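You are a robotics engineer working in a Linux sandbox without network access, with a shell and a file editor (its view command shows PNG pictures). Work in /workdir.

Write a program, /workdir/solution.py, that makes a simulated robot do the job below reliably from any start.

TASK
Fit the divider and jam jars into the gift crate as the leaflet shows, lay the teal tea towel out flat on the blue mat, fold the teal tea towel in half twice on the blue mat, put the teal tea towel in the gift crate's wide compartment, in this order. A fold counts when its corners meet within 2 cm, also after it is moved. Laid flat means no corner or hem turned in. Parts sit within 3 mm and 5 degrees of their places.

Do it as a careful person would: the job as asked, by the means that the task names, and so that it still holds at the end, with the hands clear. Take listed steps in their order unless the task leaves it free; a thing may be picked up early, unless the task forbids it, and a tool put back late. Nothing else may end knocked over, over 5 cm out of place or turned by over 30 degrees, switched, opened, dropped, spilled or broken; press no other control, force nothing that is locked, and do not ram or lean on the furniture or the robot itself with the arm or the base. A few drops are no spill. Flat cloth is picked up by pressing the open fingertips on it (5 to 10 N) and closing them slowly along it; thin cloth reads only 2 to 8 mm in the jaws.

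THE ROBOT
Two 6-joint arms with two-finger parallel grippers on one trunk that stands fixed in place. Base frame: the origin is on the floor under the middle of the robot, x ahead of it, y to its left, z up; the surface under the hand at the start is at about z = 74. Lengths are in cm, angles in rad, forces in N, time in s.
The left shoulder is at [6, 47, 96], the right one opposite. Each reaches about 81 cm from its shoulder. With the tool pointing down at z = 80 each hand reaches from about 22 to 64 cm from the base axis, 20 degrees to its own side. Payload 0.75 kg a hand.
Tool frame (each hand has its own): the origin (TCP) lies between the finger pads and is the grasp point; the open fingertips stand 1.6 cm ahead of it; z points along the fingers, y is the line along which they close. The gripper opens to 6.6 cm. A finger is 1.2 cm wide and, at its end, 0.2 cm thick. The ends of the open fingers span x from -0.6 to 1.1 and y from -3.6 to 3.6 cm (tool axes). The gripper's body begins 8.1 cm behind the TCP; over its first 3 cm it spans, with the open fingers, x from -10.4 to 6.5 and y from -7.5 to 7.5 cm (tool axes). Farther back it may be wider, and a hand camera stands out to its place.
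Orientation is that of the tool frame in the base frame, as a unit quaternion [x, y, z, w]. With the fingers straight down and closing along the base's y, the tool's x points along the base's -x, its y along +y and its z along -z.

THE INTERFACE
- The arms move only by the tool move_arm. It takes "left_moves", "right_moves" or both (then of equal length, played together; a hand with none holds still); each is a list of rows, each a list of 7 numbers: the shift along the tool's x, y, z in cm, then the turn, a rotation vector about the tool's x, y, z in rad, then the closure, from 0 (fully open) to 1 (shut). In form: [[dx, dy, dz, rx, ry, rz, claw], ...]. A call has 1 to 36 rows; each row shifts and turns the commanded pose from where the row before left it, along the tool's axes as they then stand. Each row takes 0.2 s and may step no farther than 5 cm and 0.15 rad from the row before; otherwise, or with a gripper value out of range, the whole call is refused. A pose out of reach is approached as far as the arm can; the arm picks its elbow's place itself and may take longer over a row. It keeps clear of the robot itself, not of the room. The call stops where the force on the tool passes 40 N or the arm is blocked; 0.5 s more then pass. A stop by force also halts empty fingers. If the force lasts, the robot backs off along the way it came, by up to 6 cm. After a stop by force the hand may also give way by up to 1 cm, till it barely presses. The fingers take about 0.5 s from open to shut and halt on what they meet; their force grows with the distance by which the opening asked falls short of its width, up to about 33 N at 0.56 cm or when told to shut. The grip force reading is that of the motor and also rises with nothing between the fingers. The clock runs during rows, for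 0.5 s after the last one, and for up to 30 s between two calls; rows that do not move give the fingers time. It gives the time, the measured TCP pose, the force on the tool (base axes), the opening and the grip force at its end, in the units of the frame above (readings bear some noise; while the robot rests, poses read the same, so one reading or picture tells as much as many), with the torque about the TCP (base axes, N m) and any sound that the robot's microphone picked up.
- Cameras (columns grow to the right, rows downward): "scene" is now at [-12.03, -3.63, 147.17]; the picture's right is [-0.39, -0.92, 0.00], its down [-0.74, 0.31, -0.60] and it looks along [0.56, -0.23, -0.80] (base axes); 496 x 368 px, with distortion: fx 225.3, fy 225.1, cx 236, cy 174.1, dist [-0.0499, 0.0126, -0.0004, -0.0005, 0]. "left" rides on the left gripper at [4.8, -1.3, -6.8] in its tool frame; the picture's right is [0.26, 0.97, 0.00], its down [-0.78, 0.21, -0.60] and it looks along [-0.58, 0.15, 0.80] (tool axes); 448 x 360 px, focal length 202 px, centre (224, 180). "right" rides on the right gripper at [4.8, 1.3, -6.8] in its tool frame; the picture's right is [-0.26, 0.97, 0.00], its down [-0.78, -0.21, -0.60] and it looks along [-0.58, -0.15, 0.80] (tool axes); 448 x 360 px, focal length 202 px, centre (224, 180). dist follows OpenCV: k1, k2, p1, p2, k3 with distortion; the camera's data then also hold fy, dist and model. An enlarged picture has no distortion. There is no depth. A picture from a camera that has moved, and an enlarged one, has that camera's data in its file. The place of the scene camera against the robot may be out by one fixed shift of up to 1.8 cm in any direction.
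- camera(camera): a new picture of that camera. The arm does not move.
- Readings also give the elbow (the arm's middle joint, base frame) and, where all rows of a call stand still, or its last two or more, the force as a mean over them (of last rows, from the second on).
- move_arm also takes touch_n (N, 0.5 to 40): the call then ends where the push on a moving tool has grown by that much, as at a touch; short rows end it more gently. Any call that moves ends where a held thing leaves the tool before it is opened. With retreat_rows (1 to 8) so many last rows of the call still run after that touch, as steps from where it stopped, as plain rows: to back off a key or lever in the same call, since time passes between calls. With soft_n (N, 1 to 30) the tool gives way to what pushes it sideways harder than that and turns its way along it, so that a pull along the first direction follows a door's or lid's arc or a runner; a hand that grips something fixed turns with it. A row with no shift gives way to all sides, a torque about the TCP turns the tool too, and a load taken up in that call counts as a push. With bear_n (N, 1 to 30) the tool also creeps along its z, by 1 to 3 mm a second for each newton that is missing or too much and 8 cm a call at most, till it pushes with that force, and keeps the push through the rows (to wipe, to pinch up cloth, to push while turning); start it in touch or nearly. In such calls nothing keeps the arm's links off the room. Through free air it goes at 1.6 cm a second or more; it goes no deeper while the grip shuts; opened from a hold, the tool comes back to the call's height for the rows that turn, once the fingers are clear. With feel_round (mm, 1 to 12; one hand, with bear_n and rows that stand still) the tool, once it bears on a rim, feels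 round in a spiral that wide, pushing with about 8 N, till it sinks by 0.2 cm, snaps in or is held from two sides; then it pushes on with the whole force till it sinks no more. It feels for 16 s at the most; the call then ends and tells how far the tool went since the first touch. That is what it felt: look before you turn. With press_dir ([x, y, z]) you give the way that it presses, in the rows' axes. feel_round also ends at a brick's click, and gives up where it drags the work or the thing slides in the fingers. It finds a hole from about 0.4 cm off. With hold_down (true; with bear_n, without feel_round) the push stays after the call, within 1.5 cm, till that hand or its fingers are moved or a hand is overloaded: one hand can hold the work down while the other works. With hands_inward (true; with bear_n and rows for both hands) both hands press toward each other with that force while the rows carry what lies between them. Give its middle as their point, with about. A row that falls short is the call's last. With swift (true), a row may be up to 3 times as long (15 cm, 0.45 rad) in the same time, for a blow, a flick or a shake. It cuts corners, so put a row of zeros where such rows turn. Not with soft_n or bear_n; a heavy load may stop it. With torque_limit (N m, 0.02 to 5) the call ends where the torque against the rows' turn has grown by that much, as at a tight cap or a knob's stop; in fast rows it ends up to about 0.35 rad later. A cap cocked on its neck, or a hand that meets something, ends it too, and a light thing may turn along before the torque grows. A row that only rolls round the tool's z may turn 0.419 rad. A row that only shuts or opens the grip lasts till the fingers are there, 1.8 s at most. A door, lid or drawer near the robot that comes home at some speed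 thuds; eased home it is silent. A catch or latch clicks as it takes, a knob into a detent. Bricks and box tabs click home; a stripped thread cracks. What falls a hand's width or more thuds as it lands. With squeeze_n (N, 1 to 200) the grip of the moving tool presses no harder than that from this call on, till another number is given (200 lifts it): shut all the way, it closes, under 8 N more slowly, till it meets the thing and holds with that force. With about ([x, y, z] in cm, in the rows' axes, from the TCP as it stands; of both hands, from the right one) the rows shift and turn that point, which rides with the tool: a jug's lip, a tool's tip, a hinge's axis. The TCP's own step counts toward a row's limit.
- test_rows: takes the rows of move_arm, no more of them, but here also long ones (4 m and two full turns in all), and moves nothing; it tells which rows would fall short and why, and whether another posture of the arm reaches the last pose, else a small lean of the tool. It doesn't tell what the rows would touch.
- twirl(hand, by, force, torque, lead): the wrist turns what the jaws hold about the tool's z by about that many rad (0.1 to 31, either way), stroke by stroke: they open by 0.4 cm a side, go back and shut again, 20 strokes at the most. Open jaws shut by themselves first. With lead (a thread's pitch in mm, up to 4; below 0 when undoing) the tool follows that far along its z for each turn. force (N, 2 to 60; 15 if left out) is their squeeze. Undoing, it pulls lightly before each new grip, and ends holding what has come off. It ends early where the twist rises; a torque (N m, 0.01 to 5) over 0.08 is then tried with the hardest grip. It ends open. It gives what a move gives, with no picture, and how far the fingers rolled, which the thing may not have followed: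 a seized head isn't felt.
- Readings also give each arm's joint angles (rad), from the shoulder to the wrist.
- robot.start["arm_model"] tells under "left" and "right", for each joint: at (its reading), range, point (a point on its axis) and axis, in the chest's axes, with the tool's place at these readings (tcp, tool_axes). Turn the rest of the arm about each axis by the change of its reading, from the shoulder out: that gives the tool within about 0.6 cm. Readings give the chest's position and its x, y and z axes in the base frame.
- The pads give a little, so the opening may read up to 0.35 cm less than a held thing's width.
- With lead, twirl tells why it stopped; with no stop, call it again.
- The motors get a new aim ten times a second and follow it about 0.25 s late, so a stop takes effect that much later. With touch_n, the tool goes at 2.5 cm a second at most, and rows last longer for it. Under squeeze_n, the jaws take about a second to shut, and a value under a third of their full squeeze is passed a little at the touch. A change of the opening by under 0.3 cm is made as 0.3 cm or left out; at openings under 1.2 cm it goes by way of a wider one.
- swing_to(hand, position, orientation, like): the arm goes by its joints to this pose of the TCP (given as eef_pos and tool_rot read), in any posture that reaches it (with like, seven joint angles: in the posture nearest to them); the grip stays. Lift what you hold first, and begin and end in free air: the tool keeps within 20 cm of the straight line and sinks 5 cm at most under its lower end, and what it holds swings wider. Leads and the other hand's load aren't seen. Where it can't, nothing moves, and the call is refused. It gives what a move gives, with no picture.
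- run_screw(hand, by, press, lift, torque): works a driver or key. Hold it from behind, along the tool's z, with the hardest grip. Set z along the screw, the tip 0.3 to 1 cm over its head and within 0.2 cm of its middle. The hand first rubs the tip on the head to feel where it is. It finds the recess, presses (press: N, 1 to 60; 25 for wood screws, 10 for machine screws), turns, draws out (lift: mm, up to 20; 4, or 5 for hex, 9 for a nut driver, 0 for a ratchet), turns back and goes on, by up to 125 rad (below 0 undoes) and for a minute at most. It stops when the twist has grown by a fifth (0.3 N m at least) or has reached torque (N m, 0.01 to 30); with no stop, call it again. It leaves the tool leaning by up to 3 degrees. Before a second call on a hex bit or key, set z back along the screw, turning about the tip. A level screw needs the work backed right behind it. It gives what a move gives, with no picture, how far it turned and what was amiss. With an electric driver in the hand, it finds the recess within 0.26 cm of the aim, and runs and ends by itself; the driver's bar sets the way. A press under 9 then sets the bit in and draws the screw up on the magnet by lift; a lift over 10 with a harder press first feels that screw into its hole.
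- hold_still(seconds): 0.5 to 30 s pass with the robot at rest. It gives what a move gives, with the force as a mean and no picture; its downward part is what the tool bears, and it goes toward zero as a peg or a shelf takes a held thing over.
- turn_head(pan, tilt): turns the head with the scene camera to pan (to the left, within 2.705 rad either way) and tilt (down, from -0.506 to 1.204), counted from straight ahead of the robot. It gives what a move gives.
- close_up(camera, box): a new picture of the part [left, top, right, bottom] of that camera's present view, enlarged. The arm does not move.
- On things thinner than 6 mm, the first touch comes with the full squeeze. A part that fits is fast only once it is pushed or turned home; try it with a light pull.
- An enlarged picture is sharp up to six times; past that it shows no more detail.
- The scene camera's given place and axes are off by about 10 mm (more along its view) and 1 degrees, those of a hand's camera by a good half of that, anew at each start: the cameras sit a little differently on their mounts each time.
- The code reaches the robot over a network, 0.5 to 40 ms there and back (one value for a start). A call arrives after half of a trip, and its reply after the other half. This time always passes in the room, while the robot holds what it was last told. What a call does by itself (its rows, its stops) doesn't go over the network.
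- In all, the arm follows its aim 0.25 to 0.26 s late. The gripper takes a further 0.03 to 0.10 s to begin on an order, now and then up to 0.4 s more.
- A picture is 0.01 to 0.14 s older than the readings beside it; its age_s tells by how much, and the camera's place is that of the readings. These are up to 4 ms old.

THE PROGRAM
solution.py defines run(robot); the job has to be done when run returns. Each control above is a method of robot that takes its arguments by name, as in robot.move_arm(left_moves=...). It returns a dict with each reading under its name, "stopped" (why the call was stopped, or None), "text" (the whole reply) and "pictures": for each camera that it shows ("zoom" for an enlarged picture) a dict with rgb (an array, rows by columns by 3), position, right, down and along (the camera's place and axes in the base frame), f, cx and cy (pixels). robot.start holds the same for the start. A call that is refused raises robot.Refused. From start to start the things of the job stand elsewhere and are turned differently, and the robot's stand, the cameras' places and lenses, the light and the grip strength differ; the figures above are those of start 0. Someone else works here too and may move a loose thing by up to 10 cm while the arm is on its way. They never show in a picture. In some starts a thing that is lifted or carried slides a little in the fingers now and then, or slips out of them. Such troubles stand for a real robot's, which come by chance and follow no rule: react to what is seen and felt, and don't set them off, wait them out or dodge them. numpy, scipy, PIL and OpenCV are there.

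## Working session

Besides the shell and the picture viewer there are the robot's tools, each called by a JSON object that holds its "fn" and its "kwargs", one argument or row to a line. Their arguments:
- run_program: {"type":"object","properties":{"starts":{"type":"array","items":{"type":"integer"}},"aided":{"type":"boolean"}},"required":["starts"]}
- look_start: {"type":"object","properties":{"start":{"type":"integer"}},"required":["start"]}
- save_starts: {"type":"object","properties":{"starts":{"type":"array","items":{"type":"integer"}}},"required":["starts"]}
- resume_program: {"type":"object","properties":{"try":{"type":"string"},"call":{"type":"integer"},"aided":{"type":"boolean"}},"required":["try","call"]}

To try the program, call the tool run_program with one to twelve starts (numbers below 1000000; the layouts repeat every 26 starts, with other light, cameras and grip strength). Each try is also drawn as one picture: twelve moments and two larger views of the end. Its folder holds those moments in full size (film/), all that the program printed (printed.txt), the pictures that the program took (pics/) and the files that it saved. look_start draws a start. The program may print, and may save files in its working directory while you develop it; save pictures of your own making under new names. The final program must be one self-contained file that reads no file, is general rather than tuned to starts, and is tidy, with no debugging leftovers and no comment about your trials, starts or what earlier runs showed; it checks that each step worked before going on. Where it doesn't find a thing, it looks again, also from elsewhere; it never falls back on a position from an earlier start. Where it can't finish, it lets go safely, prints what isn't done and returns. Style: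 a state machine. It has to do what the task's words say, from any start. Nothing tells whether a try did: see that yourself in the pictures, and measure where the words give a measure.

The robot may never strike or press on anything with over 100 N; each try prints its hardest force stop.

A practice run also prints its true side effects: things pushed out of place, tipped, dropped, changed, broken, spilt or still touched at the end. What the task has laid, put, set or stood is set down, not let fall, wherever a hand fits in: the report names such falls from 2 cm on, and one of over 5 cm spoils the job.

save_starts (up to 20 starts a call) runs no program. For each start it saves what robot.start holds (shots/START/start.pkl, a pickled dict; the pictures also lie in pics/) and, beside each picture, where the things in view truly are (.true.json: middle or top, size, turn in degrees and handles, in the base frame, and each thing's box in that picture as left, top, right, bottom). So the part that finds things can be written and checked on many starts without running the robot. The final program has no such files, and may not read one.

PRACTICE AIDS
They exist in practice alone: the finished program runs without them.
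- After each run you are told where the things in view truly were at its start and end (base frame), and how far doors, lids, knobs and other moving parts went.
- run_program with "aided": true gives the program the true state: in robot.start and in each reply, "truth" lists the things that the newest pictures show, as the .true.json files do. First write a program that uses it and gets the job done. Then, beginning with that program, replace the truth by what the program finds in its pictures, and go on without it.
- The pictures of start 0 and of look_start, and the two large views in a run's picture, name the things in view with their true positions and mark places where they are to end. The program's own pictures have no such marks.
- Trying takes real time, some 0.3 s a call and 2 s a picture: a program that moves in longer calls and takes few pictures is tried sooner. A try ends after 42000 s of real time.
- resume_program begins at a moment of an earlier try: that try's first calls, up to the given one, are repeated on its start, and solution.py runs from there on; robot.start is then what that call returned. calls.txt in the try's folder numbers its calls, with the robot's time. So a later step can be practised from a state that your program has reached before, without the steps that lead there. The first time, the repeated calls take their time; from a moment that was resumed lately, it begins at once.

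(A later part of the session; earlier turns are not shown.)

```bash
cd /workdir; ls; wc -l src/*.py; cat src/10_core.py
```

```text
dev
pics
runs
shots
solution.py
src
start0
tmp
  310 src/10_core.py
  157 src/20_vision.py
   86 src/30_rig.py
  237 src/40_crate_vision.py
   62 src/50_packer.py
  852 total
import itertools
import re

import cv2
import numpy as np
from scipy import ndimage
from scipy.optimize import least_squares, linear_sum_assignment
from scipy.spatial.transform import Rotation

TABLE_Z = 74.0
UP = np.array([0.0, 0.0, 1.0])


class Retry(Exception):
    """A step did not work; the state machine decides what to try next."""


# ---------------------------------------------------------------- geometry

def unit(v):
    v = np.asarray(v, float)
    return v / (np.linalg.norm(v, axis=-1, keepdims=True) + 1e-12)


def dist(a, b):
    return float(np.linalg.norm(np.subtract(a, b)))


def wrap(angle):
    return (angle + np.pi) % (2 * np.pi) - np.pi


def heading(v):
    return float(np.arctan2(v[1], v[0]))


def along(angle):
    return np.array([np.cos(angle), np.sin(angle)])


def across(v):
    return np.array([-v[1], v[0]])


def at(xy, z):
    xy = np.asarray(xy, float)[..., :2]
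    return np.concatenate([xy, np.broadcast_to(z, xy.shape[:-1])[..., None]], axis=-1)


def turn(rotvec):
    return Rotation.from_rotvec(rotvec).as_matrix()


def rotvec_of(matrix):
    return Rotation.from_matrix(matrix).as_rotvec()


def rot_y(angle):
    c, s = np.cos(angle), np.sin(angle)
    return np.array([[c, 0, s], [0, 1, 0], [-s, 0, c]])


def rot_z(angle):
    c, s = np.cos(angle), np.sin(angle)
    return np.array([[c, -s, 0], [s, c, 0], [0, 0, 1]])


def pointing_down(yaw, lean=(0.0, 0.0)):
    """Tool axes with the hand camera facing `yaw`; the fingertips lean toward the vector `lean` by its length."""
    return turn([lean[1], -lean[0], 0.0]) @ rot_z(yaw) @ np.diag([-1.0, 1.0, -1.0])


class Pose:
    """A rigid frame: origin p and axes R (columns)."""

    def __init__(self, p=(0.0, 0.0, 0.0), R=np.eye(3)):
        self.p, self.R = np.array(p, float), np.array(R, float)

    def __matmul__(self, other):
        return Pose(self.p + self.R @ other.p, self.R @ other.R)

    def __call__(self, points):
        return np.asarray(points, float) @ self.R.T + self.p

    def inv(self):
        return Pose(-self.R.T @ self.p, self.R.T)

    def shifted(self, by):
        return Pose(self.p + by, self.R)

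    def nudged(self, x):
        """This frame turned by x[:3] and shifted by x[3:], both in its own axes."""
        return self @ Pose(x[3:], turn(x[:3]))

    def offset_from(self, other):
        d = other.inv() @ self
        return np.r_[rotvec_of(d.R), d.p]

    @property
    def yaw(self):
        return heading(self.R[:, 0])


# ---------------------------------------------------------------- arms

UPPER_ARM = np.array([5.955, 0.0, 30.0])
FOREARM, HAND_LENGTH = 30.0, 19.97
FINGERTIP = 1.5
FULL_OPENING = 6.6
JOINT_LOW = np.array([-2.9, -1.7, 0.50, -2.0, 0.15, -3.0])
JOINT_HIGH = np.array([2.9, 1.18, 3.0, 2.0, 2.14, 3.0])
JOINT_FRICTION = np.array([0.0025, 0.014, 0.0065, 0.0025, 0.0035, 0.0035])
JOINT_SAG = np.array([0.0, -0.020, -0.005, 0.0, 0.0, 0.0])
MAX_LEAN = 0.7
MAX_ROWS = 36


class Arm:
    """Kinematics and state of one arm. Its joints trail the command by sag and friction, which it learns and leads."""

    def __init__(self, side, start):
        self.side = side
        model = start["arm_model"][side]
        self.shoulder = np.add(start["chest position"], model["point"][1])
        mirror = np.sign(model["axis"][0][2])
        self.signs = np.array([mirror, 1, 1, mirror, 1, mirror])
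        self.claw = 0.0
        self.offsets, self.base, self.mount = np.zeros(6), np.zeros(3), None
        self.read(start)
        self.goal = self.command = self.reading
        self.way, self.lag = np.zeros(6), np.c_[JOINT_SAG, JOINT_FRICTION]
        self.doubt = np.array([np.diag([0.01, 0.3 * f]) ** 2 for f in JOINT_FRICTION])

    def forward(self, q):
        upper = rot_z(q[0]) @ rot_y(q[1])
        fore = upper @ rot_y(q[2])
        R = fore @ rot_z(q[3]) @ rot_y(q[4]) @ rot_z(q[5])
        return Pose(self.shoulder + self.base + upper @ UPPER_ARM + FOREARM * fore[:, 2] + HAND_LENGTH * R[:, 2], R)

    def inverse(self, pose):
        w = pose.p - HAND_LENGTH * pose.R[:, 2] - self.shoulder - self.base
        upper, crank = np.linalg.norm(UPPER_ARM), np.arctan2(UPPER_ARM[0], UPPER_ARM[2])
        bend = np.arccos(np.clip((w @ w - upper ** 2 - FOREARM ** 2) / (2 * upper * FOREARM), -1, 1))
        lift = np.arctan2(np.hypot(w[0], w[1]), w[2]) - np.arctan2(FOREARM * np.sin(bend),
                                                                   upper + FOREARM * np.cos(bend))
        q = [heading(w), lift - crank, bend + crank]
        m = (rot_z(q[0]) @ rot_y(q[1] + q[2])).T @ pose.R
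        return np.array(q + [np.arctan2(m[1, 2], m[0, 2]), np.arccos(np.clip(m[2, 2], -1, 1)),
                             np.arctan2(m[2, 1], -m[2, 0])])

    def margin(self, pose):
        """How far (rad) the nearest joint stays from its end at this pose; below zero it is out of reach."""
        q = self.inverse(pose) - self.offsets
        return float(np.minimum(q - JOINT_LOW, JOINT_HIGH - q).min())

    def true_pose(self, q, reading):
        """Where the tool is at these motor readings, once the joints' offsets are allowed for."""
        return self.forward(q + self.offsets).shifted(reading.p - self.forward(q).p + self.base)

    def read(self, reply):
        self.q = np.delete(reply[self.side + "_joint angles"], 2) * self.signs
        self.reading = Pose(reply[self.side + "_eef_pos"], self.forward(self.q).R)
        self.pose = self.true_pose(self.q, self.reading)
        self.width = reply[self.side + "_width"]
        self.force = np.array(reply[self.side + "_ft_force"])

    @property
    def tip(self):
        return self.pose([0.0, 0.0, FINGERTIP])

    @property
    def yaw(self):
        return heading(-self.pose.R[:, 0])

    def reach(self, tip, yaw, lean=(0.0, 0.0), level=False):
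        """The pose with the fingertips at `tip`, leaning outward as far as the reach needs (None if it is too far).

        With `level` it leans only about the closing line, so that both fingertips stay at one height."""
        way = unit(np.subtract(tip, self.shoulder)[:2])
        if level:
            way = along(yaw) * np.sign(along(yaw) @ way)
        for more in np.arange(0.0, MAX_LEAN, 0.02):
            R = pointing_down(yaw, more * way + lean)
            pose = Pose(tip - FINGERTIP * R[:, 2], R)
            if self.margin(pose) > 0.03 and self.inverse(pose)[2] > np.interp(more, [0, 0.35, 0.6], [1.1, 1.0, 0.6]):
                return pose
        return None

    def learn_lag(self):
        """After a move through free air: a Kalman update of each joint's sag and friction from what it fell short by."""
        h = np.c_[np.ones(6), self.way]
        ph = np.einsum("jab,jb->ja", self.doubt, h)
        gain = ph / (np.sum(ph * h, axis=1) + 0.002 ** 2)[:, None]
        self.lag = self.lag + gain * (self.inverse(self.goal) - self.inverse(self.pose))[:, None]
        self.doubt = self.doubt - gain[:, :, None] * ph[:, None]

    def line(self, a, b, count):
        """Poses on the straight line from a to b, turning the way the joints would."""
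        qa, qb = self.inverse(a), self.inverse(b)
        return [Pose(a.p + t * (b.p - a.p), self.forward(qa + t * (qb - qa)).R)
                for t in np.arange(1, count + 1) / count]

    def steps(self, a, b, step):
        spin = np.abs(self.inverse(b) - self.inverse(a))
        angle = max(np.linalg.norm(rotvec_of(a.R.T @ b.R)), spin[5] - spin[0])
        return max(1, int(np.ceil(max(dist(a.p, b.p) / step, angle / min(0.11, 0.06 * step)))))

    def commands(self, poses):
        """The commands under which the tool passes through these poses."""
        commands, q = [], self.inverse(self.pose)
        self.doubt = self.doubt + np.diag([0.0015 + 0.0002 * dist(self.pose.p, poses[-1].p), 0.0]) ** 2
        for self.goal in poses:
            need = self.inverse(self.goal) - q
            self.way = np.where(np.abs(need) > 0.001, np.sign(need), self.way)
            q = q + need
            commands.append(self.forward(q - self.offsets + self.lag[:, 0] + self.way * self.lag[:, 1]).shifted(-self.base))
        return commands

    def rows(self, commands, claws):
        """Gives (row, command after it) for each row that it takes to pass through these commands."""
        rows, here = [], self.command
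        for there, claw in zip(commands, claws):
            x = there.offset_from(here)
            parts = int(max(np.linalg.norm(x[:3]) / 0.149, np.linalg.norm(x[3:]) / 4.95)) + 1
            for k in range(parts):
                row = [*turn(-x[:3] * k / parts) @ x[3:] / parts, *x[:3] / parts, claw]
                rows.append(([float(v) for v in row], here.nudged(x * (k + 1) / parts)))
            here = there
        return rows


def claw_for(opening):
    return float(np.clip(1 - opening / FULL_OPENING, 0, 1))


class Body:
    """The robot's two arms and head."""

    def __init__(self, robot):
        self.robot = robot
        self.left, self.right = Arm("left", robot.start), Arm("right", robot.start)
        self.arms = (self.left, self.right)
        self.reply = robot.start

    def note(self, reply):
        self.reply = reply
        for arm in self.arms:
            arm.read(reply)
        return reply

    def send(self, rows, **options):
        """Plays {arm: rows}, going on where only a slip of the held thing ends a call; gives any other stop."""
        count = max(len(r) for r in rows.values())
        rows = {arm: r + [([0.0] * 6 + r[-1][0][6:], r[-1][1])] * (count - len(r)) for arm, r in rows.items()}
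        done = 0
        while done < count:
            part = {arm: r[done:done + MAX_ROWS] for arm, r in rows.items()}
            stopped = self.note(self.robot.move_arm(**{arm.side + "_moves": [row for row, _ in r]
                                                       for arm, r in part.items()}, **options))["stopped"]
            row = re.search(r"row (\d+)", stopped or "")
            played = int(row.group(1)) if row else min(MAX_ROWS, count - done)
            for arm, r in part.items():
                before = r[played - 2][1] if played > 1 else arm.command
                arm.claw, arm.command = r[played - 1][0][6], r[played - 1][1]
                if stopped:
                    way = unit(arm.command.p - before.p)
                    arm.command = arm.command.shifted(way * (way @ (arm.reading.p - arm.command.p)))
            if stopped and "left the tool" not in stopped:
                return stopped
            done += played
        return None

    def move(self, routes, step=3.5, opening=None, free=True, **options):
        """Takes each arm of {arm: [poses]} through its poses on straight lines, all in step."""
        paths = {arm: [] for arm in routes}
        last = {arm: arm.pose for arm in routes}
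        for goals in zip(*routes.values()):
            count = max(arm.steps(last[arm], goal, step) for arm, goal in zip(routes, goals))
            for arm, goal in zip(routes, goals):
                paths[arm] += arm.line(last[arm], goal, count)
                last[arm] = goal
        stopped = self.send({arm: arm.rows(arm.commands(path),
                                           itertools.repeat(arm.claw if opening is None else claw_for(opening)))
                             for arm, path in paths.items()}, **options)
        if free and not stopped:
            for arm in routes:
                arm.learn_lag()
        return stopped

    def go(self, arm, *poses, **options):
        return self.move({arm: poses}, **options)

    def grip(self, arms, opening, count=1, wait=0, **options):
        """Brings the fingers to this opening over `count` rows."""
        claws = {arm: [*np.linspace(arm.claw, claw_for(opening), count + 1)[1:], *[claw_for(opening)] * wait]
                 for arm in arms}
        return self.send({arm: arm.rows([arm.command] * len(c), c) for arm, c in claws.items()}, **options)

    def press(self, arm, force, shifts, openings):
        """Bears down with this force while the tool passes through the shifts and the fingers through the openings."""
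        start = arm.command
        rows = arm.rows([start.shifted(shift) for shift in shifts], [claw_for(w) for w in openings])
        return self.send({arm: rows}, bear_n=force, press_dir=(start.R.T @ -UP).tolist())

    def jump(self, arm, goal):
        """Commands a nearby pose outright, so that the command is known again after a press or a stop."""
        arm.command = arm.commands([goal])[0]
        self.note(self.robot.swing_to(hand=arm.side, position=arm.command.p.tolist(),
                                      orientation=Rotation.from_matrix(arm.command.R).as_quat().tolist()))
        arm.learn_lag()
```

```bash
cd /workdir; cat src/20_vision.py src/30_rig.py
```

```text
# ---------------------------------------------------------------- pictures

class View:
    """A picture without distortion and the pose of the camera that took it (axes: right, down, along)."""

    def __init__(self, picture, pose=None):
        self.rgb = picture["rgb"].astype(np.float32)
        self.f, self.centre = picture["f"], np.array([picture["cx"], picture["cy"]], float)
        axes = np.array([picture["right"], picture["down"], picture["along"]], float).T
        self.given = Pose(picture["position"], Rotation.from_matrix(axes).as_matrix())
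        self.pose = pose or self.given
        self.clear = np.ones(self.rgb.shape[:2], np.float32)

    def project(self, points, pose=None):
        p = (pose or self.pose).inv()(points)
        return self.centre + self.f * p[..., :2] / np.maximum(p[..., 2:], 0.1)

    def rays(self, pixels):
        """Directions in the camera's own axes."""
        p = (np.asarray(pixels, float) - self.centre) / self.f
        return np.concatenate([p, np.ones_like(p[..., :1])], axis=-1)

    def onto(self, pixels, z=TABLE_Z, pose=None):
        """Where these pixels lie on the level plane at height z."""
        pose = pose or self.pose
        d = self.rays(pixels) @ pose.R.T
        return pose.p[:2] + d[..., :2] * (z - pose.p[2]) / np.minimum(d[..., 2:], -0.02)

    def sample(self, image, pixels):
        pixels = np.asarray(pixels, np.float32)
        flat = pixels.reshape(-1, pixels.shape[-2] if pixels.ndim > 2 else 1, 2)
        values = cv2.remap(image, flat[..., 0], flat[..., 1], cv2.INTER_LINEAR)
        return values.reshape(pixels.shape[:-1] + image.shape[2:])

    def hide(self, points):
        """Marks as hidden what the convex body with these corners covers."""
        cv2.fillConvexPoly(self.clear, cv2.convexHull(np.clip(self.project(points), -4e3, 4e3).astype(np.int32)), 0)

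    def sees(self, pixels):
        return self.sample(self.clear, pixels) > 0.99


def plan_points(centre, half, pitch):
    """The points of a raster that covers centre ± half; its first axis runs along x."""
    axes = [c + np.arange(-h, h + pitch / 2, pitch) for c, h in zip(centre, half)]
    return np.stack(np.meshgrid(*axes, indexing="ij"), axis=-1)


def disc(radius):
    return cv2.getStructuringElement(cv2.MORPH_ELLIPSE, (2 * int(radius) + 1,) * 2)


def opened(mask, radius):
    return cv2.morphologyEx(mask.astype(np.uint8), cv2.MORPH_OPEN, disc(radius)) > 0


def closed(mask, radius):
    return cv2.morphologyEx(mask.astype(np.uint8), cv2.MORPH_CLOSE, disc(radius)) > 0


# ---------------------------------------------------------------- the mat, whose grid calibrates cameras and arms

MAT_HALF = np.array([21.0, 26.0])
GRID = 2.0


def is_blue(rgb):
    r, g, b = np.moveaxis(cv2.GaussianBlur(rgb, (0, 0), 1.5), -1, 0)
    return (b - g > 0.13 * b) & (b > 60) & (g > 0.98 * r)


def is_pale(rgb):
    return (np.ptp(rgb, axis=-1) < 0.25 * rgb.max(axis=-1)) & (rgb[..., 1] > 90)


def find_mat(view):
    """The mat's middle: the place where its outline holds the most blue and the least bare table."""
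    pitch = 0.5
    points = plan_points((45.0, 0.0), MAT_HALF + 25, pitch)
    top = view.sample(view.rgb, view.project(at(points, TABLE_Z)))
    blue = is_blue(top)
    votes = blue.astype(np.float32) - opened(is_pale(top) & ~blue, 1.5 / pitch)
    score = cv2.boxFilter(votes, -1, tuple((2 * MAT_HALF[::-1] / pitch + 1).astype(int)),
                          borderType=cv2.BORDER_CONSTANT)
    return points[np.unravel_index(score.argmax(), score.shape)] if score.max() > 0.15 else None


def mat_cell(views, mat):
    """The shift by whole grid cells that puts the mat's outline where these views show it."""
    normals = np.repeat([[1, 0], [-1, 0], [0, 1], [0, -1]], 50, axis=0)
    outline = mat + MAT_HALF * (normals + np.abs(normals[:, ::-1]) * np.tile(np.linspace(-1, 1, 50), 4)[:, None])
    shifts = plan_points((0, 0), (4 * GRID,) * 2, GRID).reshape(-1, 2)
    score = np.zeros(len(shifts))
    for view in views:
        blue, pale = (mask.astype(np.float32) for mask in (is_blue(view.rgb), is_pale(view.rgb)))
        inner, outer = (view.project(at(outline + shifts[:, None] + d * normals, TABLE_Z)) for d in (-0.8, 0.8))
        score += np.sum(view.sample(blue, inner) * view.sample(pale, outer) - view.sample(blue, outer), axis=1)
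    print('cell', shifts[score.argmax()], np.sort(score)[::-1][:3])  # DBG
    return shifts[score.argmax()]


def grid_points(view, mat):
    """Pixels on the mat's lines, the axis (0 or 1) that each one fixes, and a pixel's size along that axis."""
    blue = ndimage.binary_erosion(closed(is_blue(view.rgb), 3), iterations=3)
    grey = view.rgb[..., 0] + view.rgb[..., 1]
    xx, xy, yy = (ndimage.gaussian_filter(grey, 1.1, order=o) for o in ((0, 2), (1, 1), (2, 0)))
    ridge = np.maximum(np.hypot((xx - yy) / 2, xy) - (xx + yy) / 2, 0) * blue
    line = blue & (ridge > np.percentile(ridge[blue], 85)) if blue.any() else blue
    angle = np.arctan2(*(cv2.GaussianBlur(t * ridge, (0, 0), 1.5)[line] for t in (-2 * xy, yy - xx))) / 2
    pixels, normal = np.argwhere(line)[:, ::-1].astype(float), along(angle).T
    points = view.onto(pixels)
    way = np.abs(unit(view.onto(pixels + across(normal.T).T) - points))
    axis = way.argmin(axis=1)
    size = np.abs(view.onto(pixels + normal) - points)[np.arange(len(axis)), axis]
    keep = (way.max(axis=1) > 0.92) & (size < 0.33) & np.all(np.abs(points - mat) < MAT_HALF + 1, axis=1)
    return pixels[keep][::2], axis[keep][::2], size[keep][::2]


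def fit_grid(view, mat):
    """The camera's pose from the mat's lines, taken in the grid cell nearest to view.pose; None if they don't show."""
    pixels, axis, size = grid_points(view, mat)
    if len(pixels) < 300:
        return None

    def off_line(pose, use):
        value = view.onto(pixels[use], pose=pose)[np.arange(use.sum()), axis[use]] - (mat + MAT_HALF)[axis[use]]
        return (value + GRID / 2) % GRID - GRID / 2

    points = view.onto(pixels)
    radius = max((np.linalg.norm(points - seed, axis=1) for seed in points[::20]), key=lambda r: (r < 4).sum())
    phase = [np.angle(np.exp(2j * np.pi / GRID * off_line(view.pose, (radius < 4) & (axis == k))).sum())
             for k in (0, 1)]
    start, x = view.pose.shifted(at(phase, 0) * -GRID / (2 * np.pi)), np.zeros(6)
    for reach in (4, 6, 9, 13, 19, 28, 70):
        use = radius < reach
        fit = least_squares(lambda x: np.r_[off_line(start.nudged(x), use) / np.hypot(size[use], 0.03),
                                            x[:3] / 0.02, x[3:] / 0.5], x, loss="cauchy", f_scale=1.5, max_nfev=12)
        x = fit.x
    if np.mean(np.abs(fit.fun) < 1.2) < 0.7:
        return None
    pose = start.nudged(x)
    return pose.shifted(at(GRID * np.round((view.pose.p - pose.p) / GRID), 0))


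def fit_arm(arm, given_mount, shots):
    """Sets the arm's joint offsets, base shift and camera mount from (joints, reading, camera pose) of some views."""
    spread = np.repeat([0.006, 0.04, 2.0, 0.008, 0.5], 3)

    def misfit(x):
        arm.offsets, arm.base, arm.mount = x[:6], x[6:9], given_mount.nudged(x[9:])
        errors = [seen.offset_from(arm.true_pose(q, reading) @ arm.mount) for q, reading, seen in shots]
        return np.r_[(np.array(errors) / np.repeat([0.002, 0.05], 3)).ravel(), x / spread]

    spread[0], spread[8] = 0.025, 0.15
    return np.median(np.abs(misfit(least_squares(misfit, np.zeros(15), loss="soft_l1", x_scale=spread).x)))


# ---------------------------------------------------------------- the robot with its cameras

FINGER = np.array([[-0.7, 0.0, 1.7], [1.0, 0.0, 1.7], [-0.7, 0.4, 1.7], [1.6, 0.0, -3], [1.6, 4.0, -3],
                   [-1.5, 0.0, -5.5], [-1.5, 1.0, -8], [-1.5, 6, -8], [1.6, 0.0, -5.5], [1.6, 5, -5.5]])


class Rig(Body):
    """The robot in a frame that is tied to the mat; the head stays still once the mat is found."""

    def __init__(self, robot):
        super().__init__(robot)
        self.mat = self.scene = None

    def park(self, *arms, opening=None):
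        routes = {}
        for arm in arms or self.arms:
            side = np.sign(arm.shoulder[1])
            rest = arm.reach(np.array([30.0, 58.0 * side, TABLE_Z + 30]), 0.45 * side)
            routes[arm] = [arm.reach(at(arm.tip, max(arm.tip[2], TABLE_Z + 14)), arm.yaw) or arm.pose, rest]
        self.move(routes, opening=opening)

    def look(self, arm):
        view = View(self.robot.camera(camera=arm.side)["pictures"][arm.side], arm.mount and arm.pose @ arm.mount)
        for side in (-1, 1):
            view.hide(arm.pose((FINGER + [0, arm.width / 2, 0]) * [1, side, 1]))
        return view

    def survey(self, centre, half, z=(TABLE_Z, TABLE_Z)):
        """An enlarged scene picture of the box over centre ± half."""
        corners = np.array([at(np.add(centre, np.multiply(half, s)), h)
                            for s in ((-1, -1), (-1, 1), (1, 1), (1, -1)) for h in z])
        pixels = self.scene.project(corners)
        middle, size = (pixels.max(axis=0) + pixels.min(axis=0)) / 2, np.array(self.scene.rgb.shape[1::-1])
        half_box = size * min(0.5, (np.ptp(pixels, axis=0) / size).max() / 2)
        middle = np.clip(middle, half_box, size - half_box)
        box = [int(v) for v in (*middle - half_box, *middle + half_box)]
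        return View(self.robot.close_up(camera="scene", box=box)["pictures"]["zoom"], self.scene.pose)

    def aim_head(self, pan):
        """Turns the head to the table, finds the mat and calibrates the scene camera on it."""
        self.note(self.robot.turn_head(pan=pan, tilt=0.9))
        self.scene = View(self.robot.camera(camera="scene")["pictures"]["scene"])
        mat = find_mat(self.scene)
        view = None if mat is None else self.survey(mat, MAT_HALF + 3)
        pose = view and fit_grid(view, mat)
        if pose is None:
            raise Retry("the mat is not in view")
        view.pose = pose
        self.mat = mat + mat_cell([view], mat)
        self.scene.pose = pose

    def calibrate(self, arm):
        """Finds the arm's joint offsets and its camera's mount from views of the mat in several postures."""
        side = np.sign(arm.shoulder[1])
        spots = [(-20, 4, 28, 0.8, 0.0), (-8, 2, 20, 0.0, 0.0), (-2, 0, 14, 0.7, 0.0), (4, 0, 10, 1.5, 0.15),
                 (-10, -6, 13, 2.6, 0.0), (6, 2, 12, 0.6, -0.2), (-10, -4, 9, -0.3, 0.2), (-6, -4, 14, -1.1, 0.0),
                 (-2, 0, 10, -1.9, -0.15)]
        shots, views = [], []
        for x, y, height, roll, lean in spots:
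            xy = self.mat + [x, y - (10 if side < 0 else 0)]
            way = unit(xy - arm.shoulder[:2])
            xy = arm.shoulder[:2] + way * min(dist(xy, arm.shoulder[:2]), 63.0)
            self.go(arm, arm.reach(at(xy, TABLE_Z + height), heading(way) + side * roll, lean * across(way)),
                    opening=FULL_OPENING)
            view = self.look(arm)
            view.pose = fit_grid(view, self.mat)
            if view.pose:
                views.append(view)
                shots.append((arm.q, arm.reading, view.pose))
                misfit = fit_arm(arm, arm.reading.inv() @ view.given, shots)
                self.note(self.reply)
        if len(shots) < 4 or misfit > 1.5:
            raise Retry(f"the {arm.side} hand could not be calibrated")
        arm.base = arm.base + at(-mat_cell(views, self.mat), 0)
        self.note(self.reply)
        print('cal', arm.side, len(shots), misfit, np.degrees(arm.offsets), arm.base)  # DBG

    def recentre(self):
        """Moves the frame from the mat's roughly known place to where the arms' own readings put it."""
        shift = at(np.mean([arm.base for arm in self.arms], axis=0), 0)
        self.mat, self.scene.pose = self.mat - shift[:2], self.scene.pose.shifted(-shift)
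        for arm in self.arms:
            arm.base, arm.goal = arm.base - shift, arm.goal.shifted(-shift)
        self.note(self.reply)
```

```bash
cd /workdir; cat src/40_crate_vision.py src/50_packer.py
```

```text
# ---------------------------------------------------------------- edge models

class Edges:
    """Points on a thing's edges, each with its tangent, the way to its inner side and the colour that side gains."""

    def __init__(self, parts, channels=lambda rgb: rgb):
        self.points, self.tangents, self.normals, self.colours = (np.concatenate(c) for c in zip(*parts))
        self.channels = channels

    @staticmethod
    def line(a, b, normal, colour, count=45):
        return (np.linspace(a, b, count), *(np.tile(v, (count, 1)) for v in (unit(np.subtract(b, a)), normal, colour)))

    @staticmethod
    def arc(centre, radius, outward, colour, angles=np.arange(0, 2 * np.pi, np.pi / 12)):
        spokes = at(along(angles).T, 0)
        return centre + radius * spokes, np.cross(UP, spokes), outward * spokes, np.tile(colour, (len(angles), 1))

    def best_of(self, view, poses, gap):
        """The one of these poses at which the colours `gap` cm to either side of the edges differ the most."""
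        image = self.channels(cv2.GaussianBlur(view.rgb, (0, 0), 1.0))
        inner, outer = (view.project(np.array([pose(self.points + d * self.normals) for pose in poses]))
                        for d in (gap, -gap))
        gain = np.sum((view.sample(image, inner) - view.sample(image, outer)) * self.colours, axis=-1)
        return poses[np.sum(np.tanh(gain / 50) * view.sees(inner) * view.sees(outer), axis=1).argmax()]

    def match(self, view, pose, reach):
        """For the points in view: the strongest edge within `reach` pixels, the way across it, and its strength."""
        pixels = view.project(pose(self.points))
        tangent, normal = (view.project(pose(self.points + 0.05 * v)) - pixels for v in (self.tangents, self.normals))
        way = across(unit(tangent).T).T
        way *= np.sign(np.sum(way * normal, axis=1))[:, None]
        steps = np.arange(-reach - 1, reach + 1.01, 0.5)
        track = pixels[:, None] + steps[:, None] * way[:, None]
        profile = view.sample(self.channels(cv2.GaussianBlur(view.rgb, (0, 0), 0.7)), track)
        gain = np.einsum("nsc,nc->ns", profile[:, 2:] - profile[:, :-2], self.colours)
        best = np.clip((gain * np.exp(-0.5 * (steps[1:-1] / reach) ** 2)).argmax(axis=1), 1, len(steps) - 4)
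        before, peak, after = (gain[np.arange(len(best)), best + k] for k in (-1, 0, 1))
        shift = steps[best + 1] + 0.25 * np.clip((after - before) / (2 * peak - before - after + 1e-9), -2, 2)
        seen = view.sees(track).all(axis=1) & (view.pose.inv()(pose(self.points))[:, 2] > 2)
        return self.points[seen], (pixels + shift[:, None] * way)[seen], way[seen], peak[seen]

    def fit(self, view, pose_of, spread, reaches):
        """The pose pose_of(x), x within about `spread` of zero, that fits best, and the share of the edges found."""
        x = np.zeros(len(spread))
        for reach in reaches:
            points, pixels, way, strength = self.match(view, pose_of(x), reach)
            weight = (strength > 8) * reach / np.sqrt(10 + len(points) / 10)

            def errors(x):
                return np.sum((view.project(pose_of(x)(points)) - pixels) * way, axis=1)

            def misfit(x):
                e = errors(x) * 3 / reach
                return np.r_[2 * weight * np.sign(e) * np.sqrt(np.log1p(e * e)), x / spread]

            x = least_squares(misfit, x, x_scale=spread, max_nfev=10).x
        return pose_of(x), np.sum((weight > 0) & (np.abs(errors(x)) < 1)) / max(len(points), 0.1 * len(self.points))


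def level_pose(xy, yaw):
    return Pose(at(xy, TABLE_Z), rot_z(yaw))


def hue_of(rgb):
    """Hue (rad), saturation and value."""
    hue, saturation, value = np.moveaxis(cv2.cvtColor(rgb, cv2.COLOR_RGB2HSV), -1, 0)
    return np.radians(hue), saturation, value


def has_colour(rgb, hue, spread, saturation):
    h, s, v = hue_of(rgb)
    return (np.abs(wrap(h - np.radians(hue))) < np.radians(spread)) & (s > saturation) & (v > 50)


# ---------------------------------------------------------------- the crate, in its own frame: x leads from rack to wide compartment

CRATE_HALF = np.array([14.75, 14.2])
CRATE_WALL, CRATE_FLOOR, CRATE_RIM = 0.7, 0.6, 4.2
RACK_TOP, RACK_EDGE = 2.6, -8.3
POCKET_RADIUS = 2.4
POCKETS = np.array([[-11.15, 5.3 * k] for k in range(-2, 3)])
SLOT_X = -7.62
WIDE_X = 3.55
DIVIDER = np.array([1.2, 26.8, 4.8])
LID_RADIUS, JAR_HEIGHT = 2.06, 6.8
LID_TOP, DIVIDER_TOP = CRATE_FLOOR + JAR_HEIGHT, CRATE_FLOOR + DIVIDER[2]
WOOD = (40, 19, 0.22)
DARK_WOOD = (14, 9, 0.4)
LID_COLOURS = {"red": lambda r, g, b: r - np.maximum(g, b) - 2 * np.abs(g - b),
               "yellow": lambda r, g, b: g - b - 1.5 * np.abs(r - g),
               "green": lambda r, g, b: g - np.maximum(r, b),
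               "purple": lambda r, g, b: 2 * np.minimum(b - r, r - g),
               "pink": lambda r, g, b: 1.5 * (np.minimum(r, b) - g) - 4 * np.maximum(b - r - 5, 0)}


def likeness(rgb, colour):
    return np.maximum(LID_COLOURS[colour](*np.moveaxis(rgb, -1, 0)), -20)


def crate_edges():
    parts = [Edges.line([RACK_EDGE, -12, RACK_TOP], [RACK_EDGE, 12, RACK_TOP], [-1, 0, 0], (1, 1, 0))]
    parts += [Edges.arc(at(pocket, RACK_TOP), POCKET_RADIUS, 1, (1, 1, 0)) for pocket in POCKETS]
    for out in np.array([[1, 0], [0, 1], [-1, 0], [0, -1]]):
        for inset, side, colour in ((0, -1, (1, 1, -1)), (CRATE_WALL, 1, (1, 1, 0))):
            middle, half = out * (CRATE_HALF - inset), across(out) * (CRATE_HALF - 1.2)
            parts.append(Edges.line(at(middle - half, CRATE_RIM), at(middle + half, CRATE_RIM), at(side * out, 0), colour))
    return Edges(parts)


CRATE_EDGES = crate_edges()


def crate_outline(view):
    """The crate's rough middle and turn (but for quarter turns) from the patch of wood that it makes."""
    pitch = 0.5
    points = plan_points((48.0, -10.0), (32, 70), pitch)
    top = view.sample(view.rgb, view.project(at(points, TABLE_Z + CRATE_RIM / 2)))
    wood = closed(opened(has_colour(top, *WOOD), 1), 2)
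    labels, count = ndimage.label(opened(ndimage.binary_fill_holes(wood), 1.2 / pitch))
    for k in range(count):
        middle, size, angle = cv2.minAreaRect(points[labels == k + 1].astype(np.float32))
        if 25 < min(size) and max(size) < 40:
            return np.array(middle), np.radians(angle)
    return None


def fit_crate(view, middle, yaws, reach):
    """The crate's pose as this view shows it, within `reach` cm of `middle`; None if it is not there."""
    poses = [level_pose(xy, yaw) for xy in plan_points(middle, (reach, reach), reach / 4).reshape(-1, 2) for yaw in yaws]
    crate = CRATE_EDGES.best_of(view, poses, 0.1 + reach / 8)

    def pose_of(x):
        return view.pose.nudged(x[3:]) @ view.pose.inv() @ crate.nudged(np.r_[0, 0, x[2], x[:2], 0])

    pose, share = CRATE_EDGES.fit(view, pose_of, np.array([0.3, 0.3, 0.02] + [0.003] * 3 + [0.12] * 3), (4, 3, 2, 2))
    fit_crate.share = share  # DBG
    return pose if share > 0.6 else None


def cylinder(radius, low, high):
    ring = radius * along(np.arange(12) * np.pi / 6).T
    return np.r_[at(ring, low), at(ring, high)]


JAR_BODY = cylinder(2.45, -JAR_HEIGHT, 0.1)
DIVIDER_BODY = np.array([[x, y, z] for x in (-0.7, 0.7) for y in (-13.4, 13.4) for z in (-DIVIDER[2], 0.1)])


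def fit_lid(view, colour, lid, reach, spread_z):
    """The pose of the lid's top face, within `reach` cm of the given one; None if it is not there."""
    away = heading(-lid.inv()(view.pose.p))
    angles = np.linspace(-1.5, 1.5, 30)
    edges = Edges([Edges.arc(np.zeros(3), LID_RADIUS, -1, (1, 0), away + angles),
                   Edges.arc(np.zeros(3), LID_RADIUS - 0.05, -1, (0, 0.5), away + np.pi + angles[4:-4:2])],
                  lambda rgb: np.dstack([likeness(rgb, colour), rgb.sum(axis=-1)]))
    shifts = plan_points((0, 0), (reach, reach), 0.12).reshape(-1, 2)
    lid = edges.best_of(view, [lid @ Pose(at(xy, 0)) for xy in shifts], 0.15)
    pose, share = edges.fit(view, lambda x: lid @ Pose(x), np.array([0.3, 0.3, spread_z]), (4, 2, 2))
    face = view.sample(view.rgb, view.project(pose(at(plan_points((0, 0), (1.2, 1.2), 0.3), 0))))
    fit_lid.share = share  # DBG
    return pose if share > 0.55 and likeness(face, colour).mean() > 15 else None


def spot_filter(image, radius):
    return cv2.GaussianBlur(image, (0, 0), 0.55 * radius) - cv2.GaussianBlur(image, (0, 0), 1.2 * radius)


def find_lids(view, crate):
    """The lid of each jar that stands upright in or near the crate."""
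    pitch = 0.25
    points = plan_points(crate.p[:2], (28, 28), pitch)
    top = view.sample(view.rgb, view.project(at(points, TABLE_Z + LID_TOP)))
    lids, free = {}, np.ones(points.shape[:2])
    for colour in LID_COLOURS:
        score = spot_filter(likeness(top, colour), LID_RADIUS / pitch) * free
        xy = points[np.unravel_index(score.argmax(), score.shape)]
        lid = fit_lid(view, colour, Pose(at(xy, TABLE_Z + LID_TOP), crate.R), 1.5, 0.03)
        if lid:
            lids[colour] = lid
            free *= np.linalg.norm(points - lid.p[:2], axis=-1) > 2.5
    return lids


def fit_divider(view, poses, spread):
    """The pose of the divider's top face, near one of these poses; None if it is not there."""
    eye = poses[len(poses) // 2].inv()(view.pose.p)
    parts = []
    for side in (-1, 1):
        x, half = side * DIVIDER[0] / 2, DIVIDER[1] / 2 - 0.3
        face_shows = side * (eye[0] - x) > 0
        parts.append(Edges.line([x, -half, 0], [x, half, 0], [-side, 0, 0], (0.6, 0.6, 0.6) if face_shows else (1, -2, 1)))
        parts.append(Edges.line([-0.3, side * DIVIDER[1] / 2, 0], [0.3, side * DIVIDER[1] / 2, 0], [0, -side, 0], (1, -2, 1), 4))
    edges = Edges(parts)
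    start = edges.best_of(view, poses, 0.2)
    pose, share = edges.fit(view, start.nudged, spread, (4, 3, 2, 2))
    fit_divider.share = share  # DBG
    return pose if share > 0.5 else None


def find_divider(view, crate):
    """The divider where it stands on its edge in or near the crate."""
    points = plan_points(crate.p[:2], (28, 28), 0.25)
    top = view.sample(view.rgb, view.project(at(points, TABLE_Z + DIVIDER_TOP)))
    labels, count = ndimage.label(opened(has_colour(top, *DARK_WOOD), 1))
    if not count:
        return None
    patch = points[labels == np.argmax(np.bincount(labels.ravel())[1:]) + 1]
    middle, yaw = patch.mean(axis=0), heading(np.linalg.eigh(np.cov(patch.T))[1][:, 0])
    yaw = crate.yaw + wrap(2 * (yaw - crate.yaw)) / 2
    middle = middle + unit((crate.p - view.pose.p)[:2])
    poses = [level_pose(middle, yaw + a) @ Pose([x, y, DIVIDER_TOP]) for x in np.arange(-2.4, 2.5, 0.2)
             for y in np.arange(-3, 3.1, 0.5) for a in np.linspace(-0.2, 0.2, 17)]
    return fit_divider(view, poses, np.array([1e-3, 1e-3, 0.02, 0.3, 0.5, 0.03]))


def read_leaflet(view):
    """The lids' colours in the order of POCKETS, from a drawing of the filled rack; None if there is none in view."""
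    images = [likeness(view.rgb, colour) for colour in LID_COLOURS]
    score = np.max([spot_filter(image, 4) for image in images], axis=0)
    peaks = np.argwhere(score == ndimage.maximum_filter(score, 7))
    spots = peaks[np.argsort(-score[tuple(peaks.T)])[:120], ::-1].astype(float)
    wood, best, plan = has_colour(view.rgb, *WOOD).astype(np.float32), 5.0, None
    for first, last in itertools.combinations(spots, 2):
        step = (last - first) / 4
        gaps = np.linalg.norm(np.linspace(first, last, 5)[:, None] - spots, axis=-1)
        if not 6 < np.linalg.norm(step) < 30 or gaps.min(axis=1).max() > 0.25 * np.linalg.norm(step):
            continue
        row = spots[gaps.argmin(axis=1)]
        votes = np.array([view.sample(image, row) for image in images]).T
        places, order = linear_sum_assignment(-votes)
        left, right = (view.sample(wood, row[1:4] + side * 2.5 * across(step)).mean() for side in (1, -1))
        if votes[places, order].min() > best and abs(left - right) > 0.6:
            best, plan = votes[places, order].min(), [list(LID_COLOURS)[k] for k in order[::1 if left > right else -1]]
    return plan


# ---------------------------------------------------------------- divider and jars

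GRIP_DEPTH = 1.5
CARRY_TOP = LID_TOP + 0.9


class Packer(Rig):
    """Fits the parts into the crate with the right hand. Their poses (top faces) are kept in the crate's frame."""

    def __init__(self, robot):
        super().__init__(robot)
        self.plan = self.crate = self.divider = None
        self.lids = {}

    def read_plan(self):
        self.park(self.right)
        for y in (-15, -40, 10, 35):
            self.plan = read_leaflet(self.survey(self.mat + [30, y], (5, 30), (TABLE_Z, TABLE_Z + 22)))
            if self.plan:
                return
        raise Retry("the leaflet could not be read")

    def survey_crate(self):
        self.park(self.right)
        outline = crate_outline(self.survey((48, -20), (28, 55)))
        if outline is None:
            raise Retry("the crate is not in view")
        middle, yaw = outline
        view = self.survey(middle, (22, 22), (TABLE_Z, TABLE_Z + LID_TOP))
        crate = fit_crate(view, middle, yaw + np.add.outer(np.arange(4) * np.pi / 2, np.linspace(-0.06, 0.06, 5)).ravel(), 1.6)
        if crate is None:
            raise Retry("the crate could not be made out")
        divider = find_divider(view, crate)
        self.crate, self.divider = crate, divider and crate.inv() @ divider
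        self.lids = {colour: crate.inv() @ lid for colour, lid in find_lids(view, crate).items()}

    def sight_crate(self, view):
        """Corrects the crate's pose from a hand picture, so that it is right for the arm's present posture."""
        for lid in self.lids.values():
            view.hide((self.crate @ lid)(JAR_BODY))
        view.hide((self.crate @ self.divider)(DIVIDER_BODY))
        crate = fit_crate(view, self.crate.p[:2], self.crate.yaw + np.array([-0.015, 0, 0.015]), 0.8)
        print('   crate %.2f' % fit_crate.share, crate and crate.p - self.crate.p)  # DBG
        self.crate = crate or self.crate
        return crate is not None

    def grasp_for(self, places, turns):
        """The tool's pose against a part's top face that best reaches it at all these places; the fingers close
        across the crate, turned from that by one of `turns`."""
        arm = self.right
        options = []
        for yaw, lean in itertools.product(np.add.outer([-np.pi / 2, np.pi / 2], turns).ravel(), np.arange(-0.4, 0.41, 0.05)):
            R = pointing_down(yaw, lean * along(yaw))
            grasp = Pose(-GRIP_DEPTH * UP - FINGERTIP * R[:, 2], R)
            margin = min(arm.margin(self.crate @ place @ grasp) for place in places)
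            options.append((min(margin, 0.25) - 0.5 * abs(lean) - 0.1 * abs(np.cos(yaw)) + 0.01 * margin, margin, grasp))
        _, margin, grasp = max(options, key=lambda option: option[0] - 10 * (option[1] < 0.02))
        if margin < 0.02:
            raise Retry("a part is out of reach")
        return grasp
```

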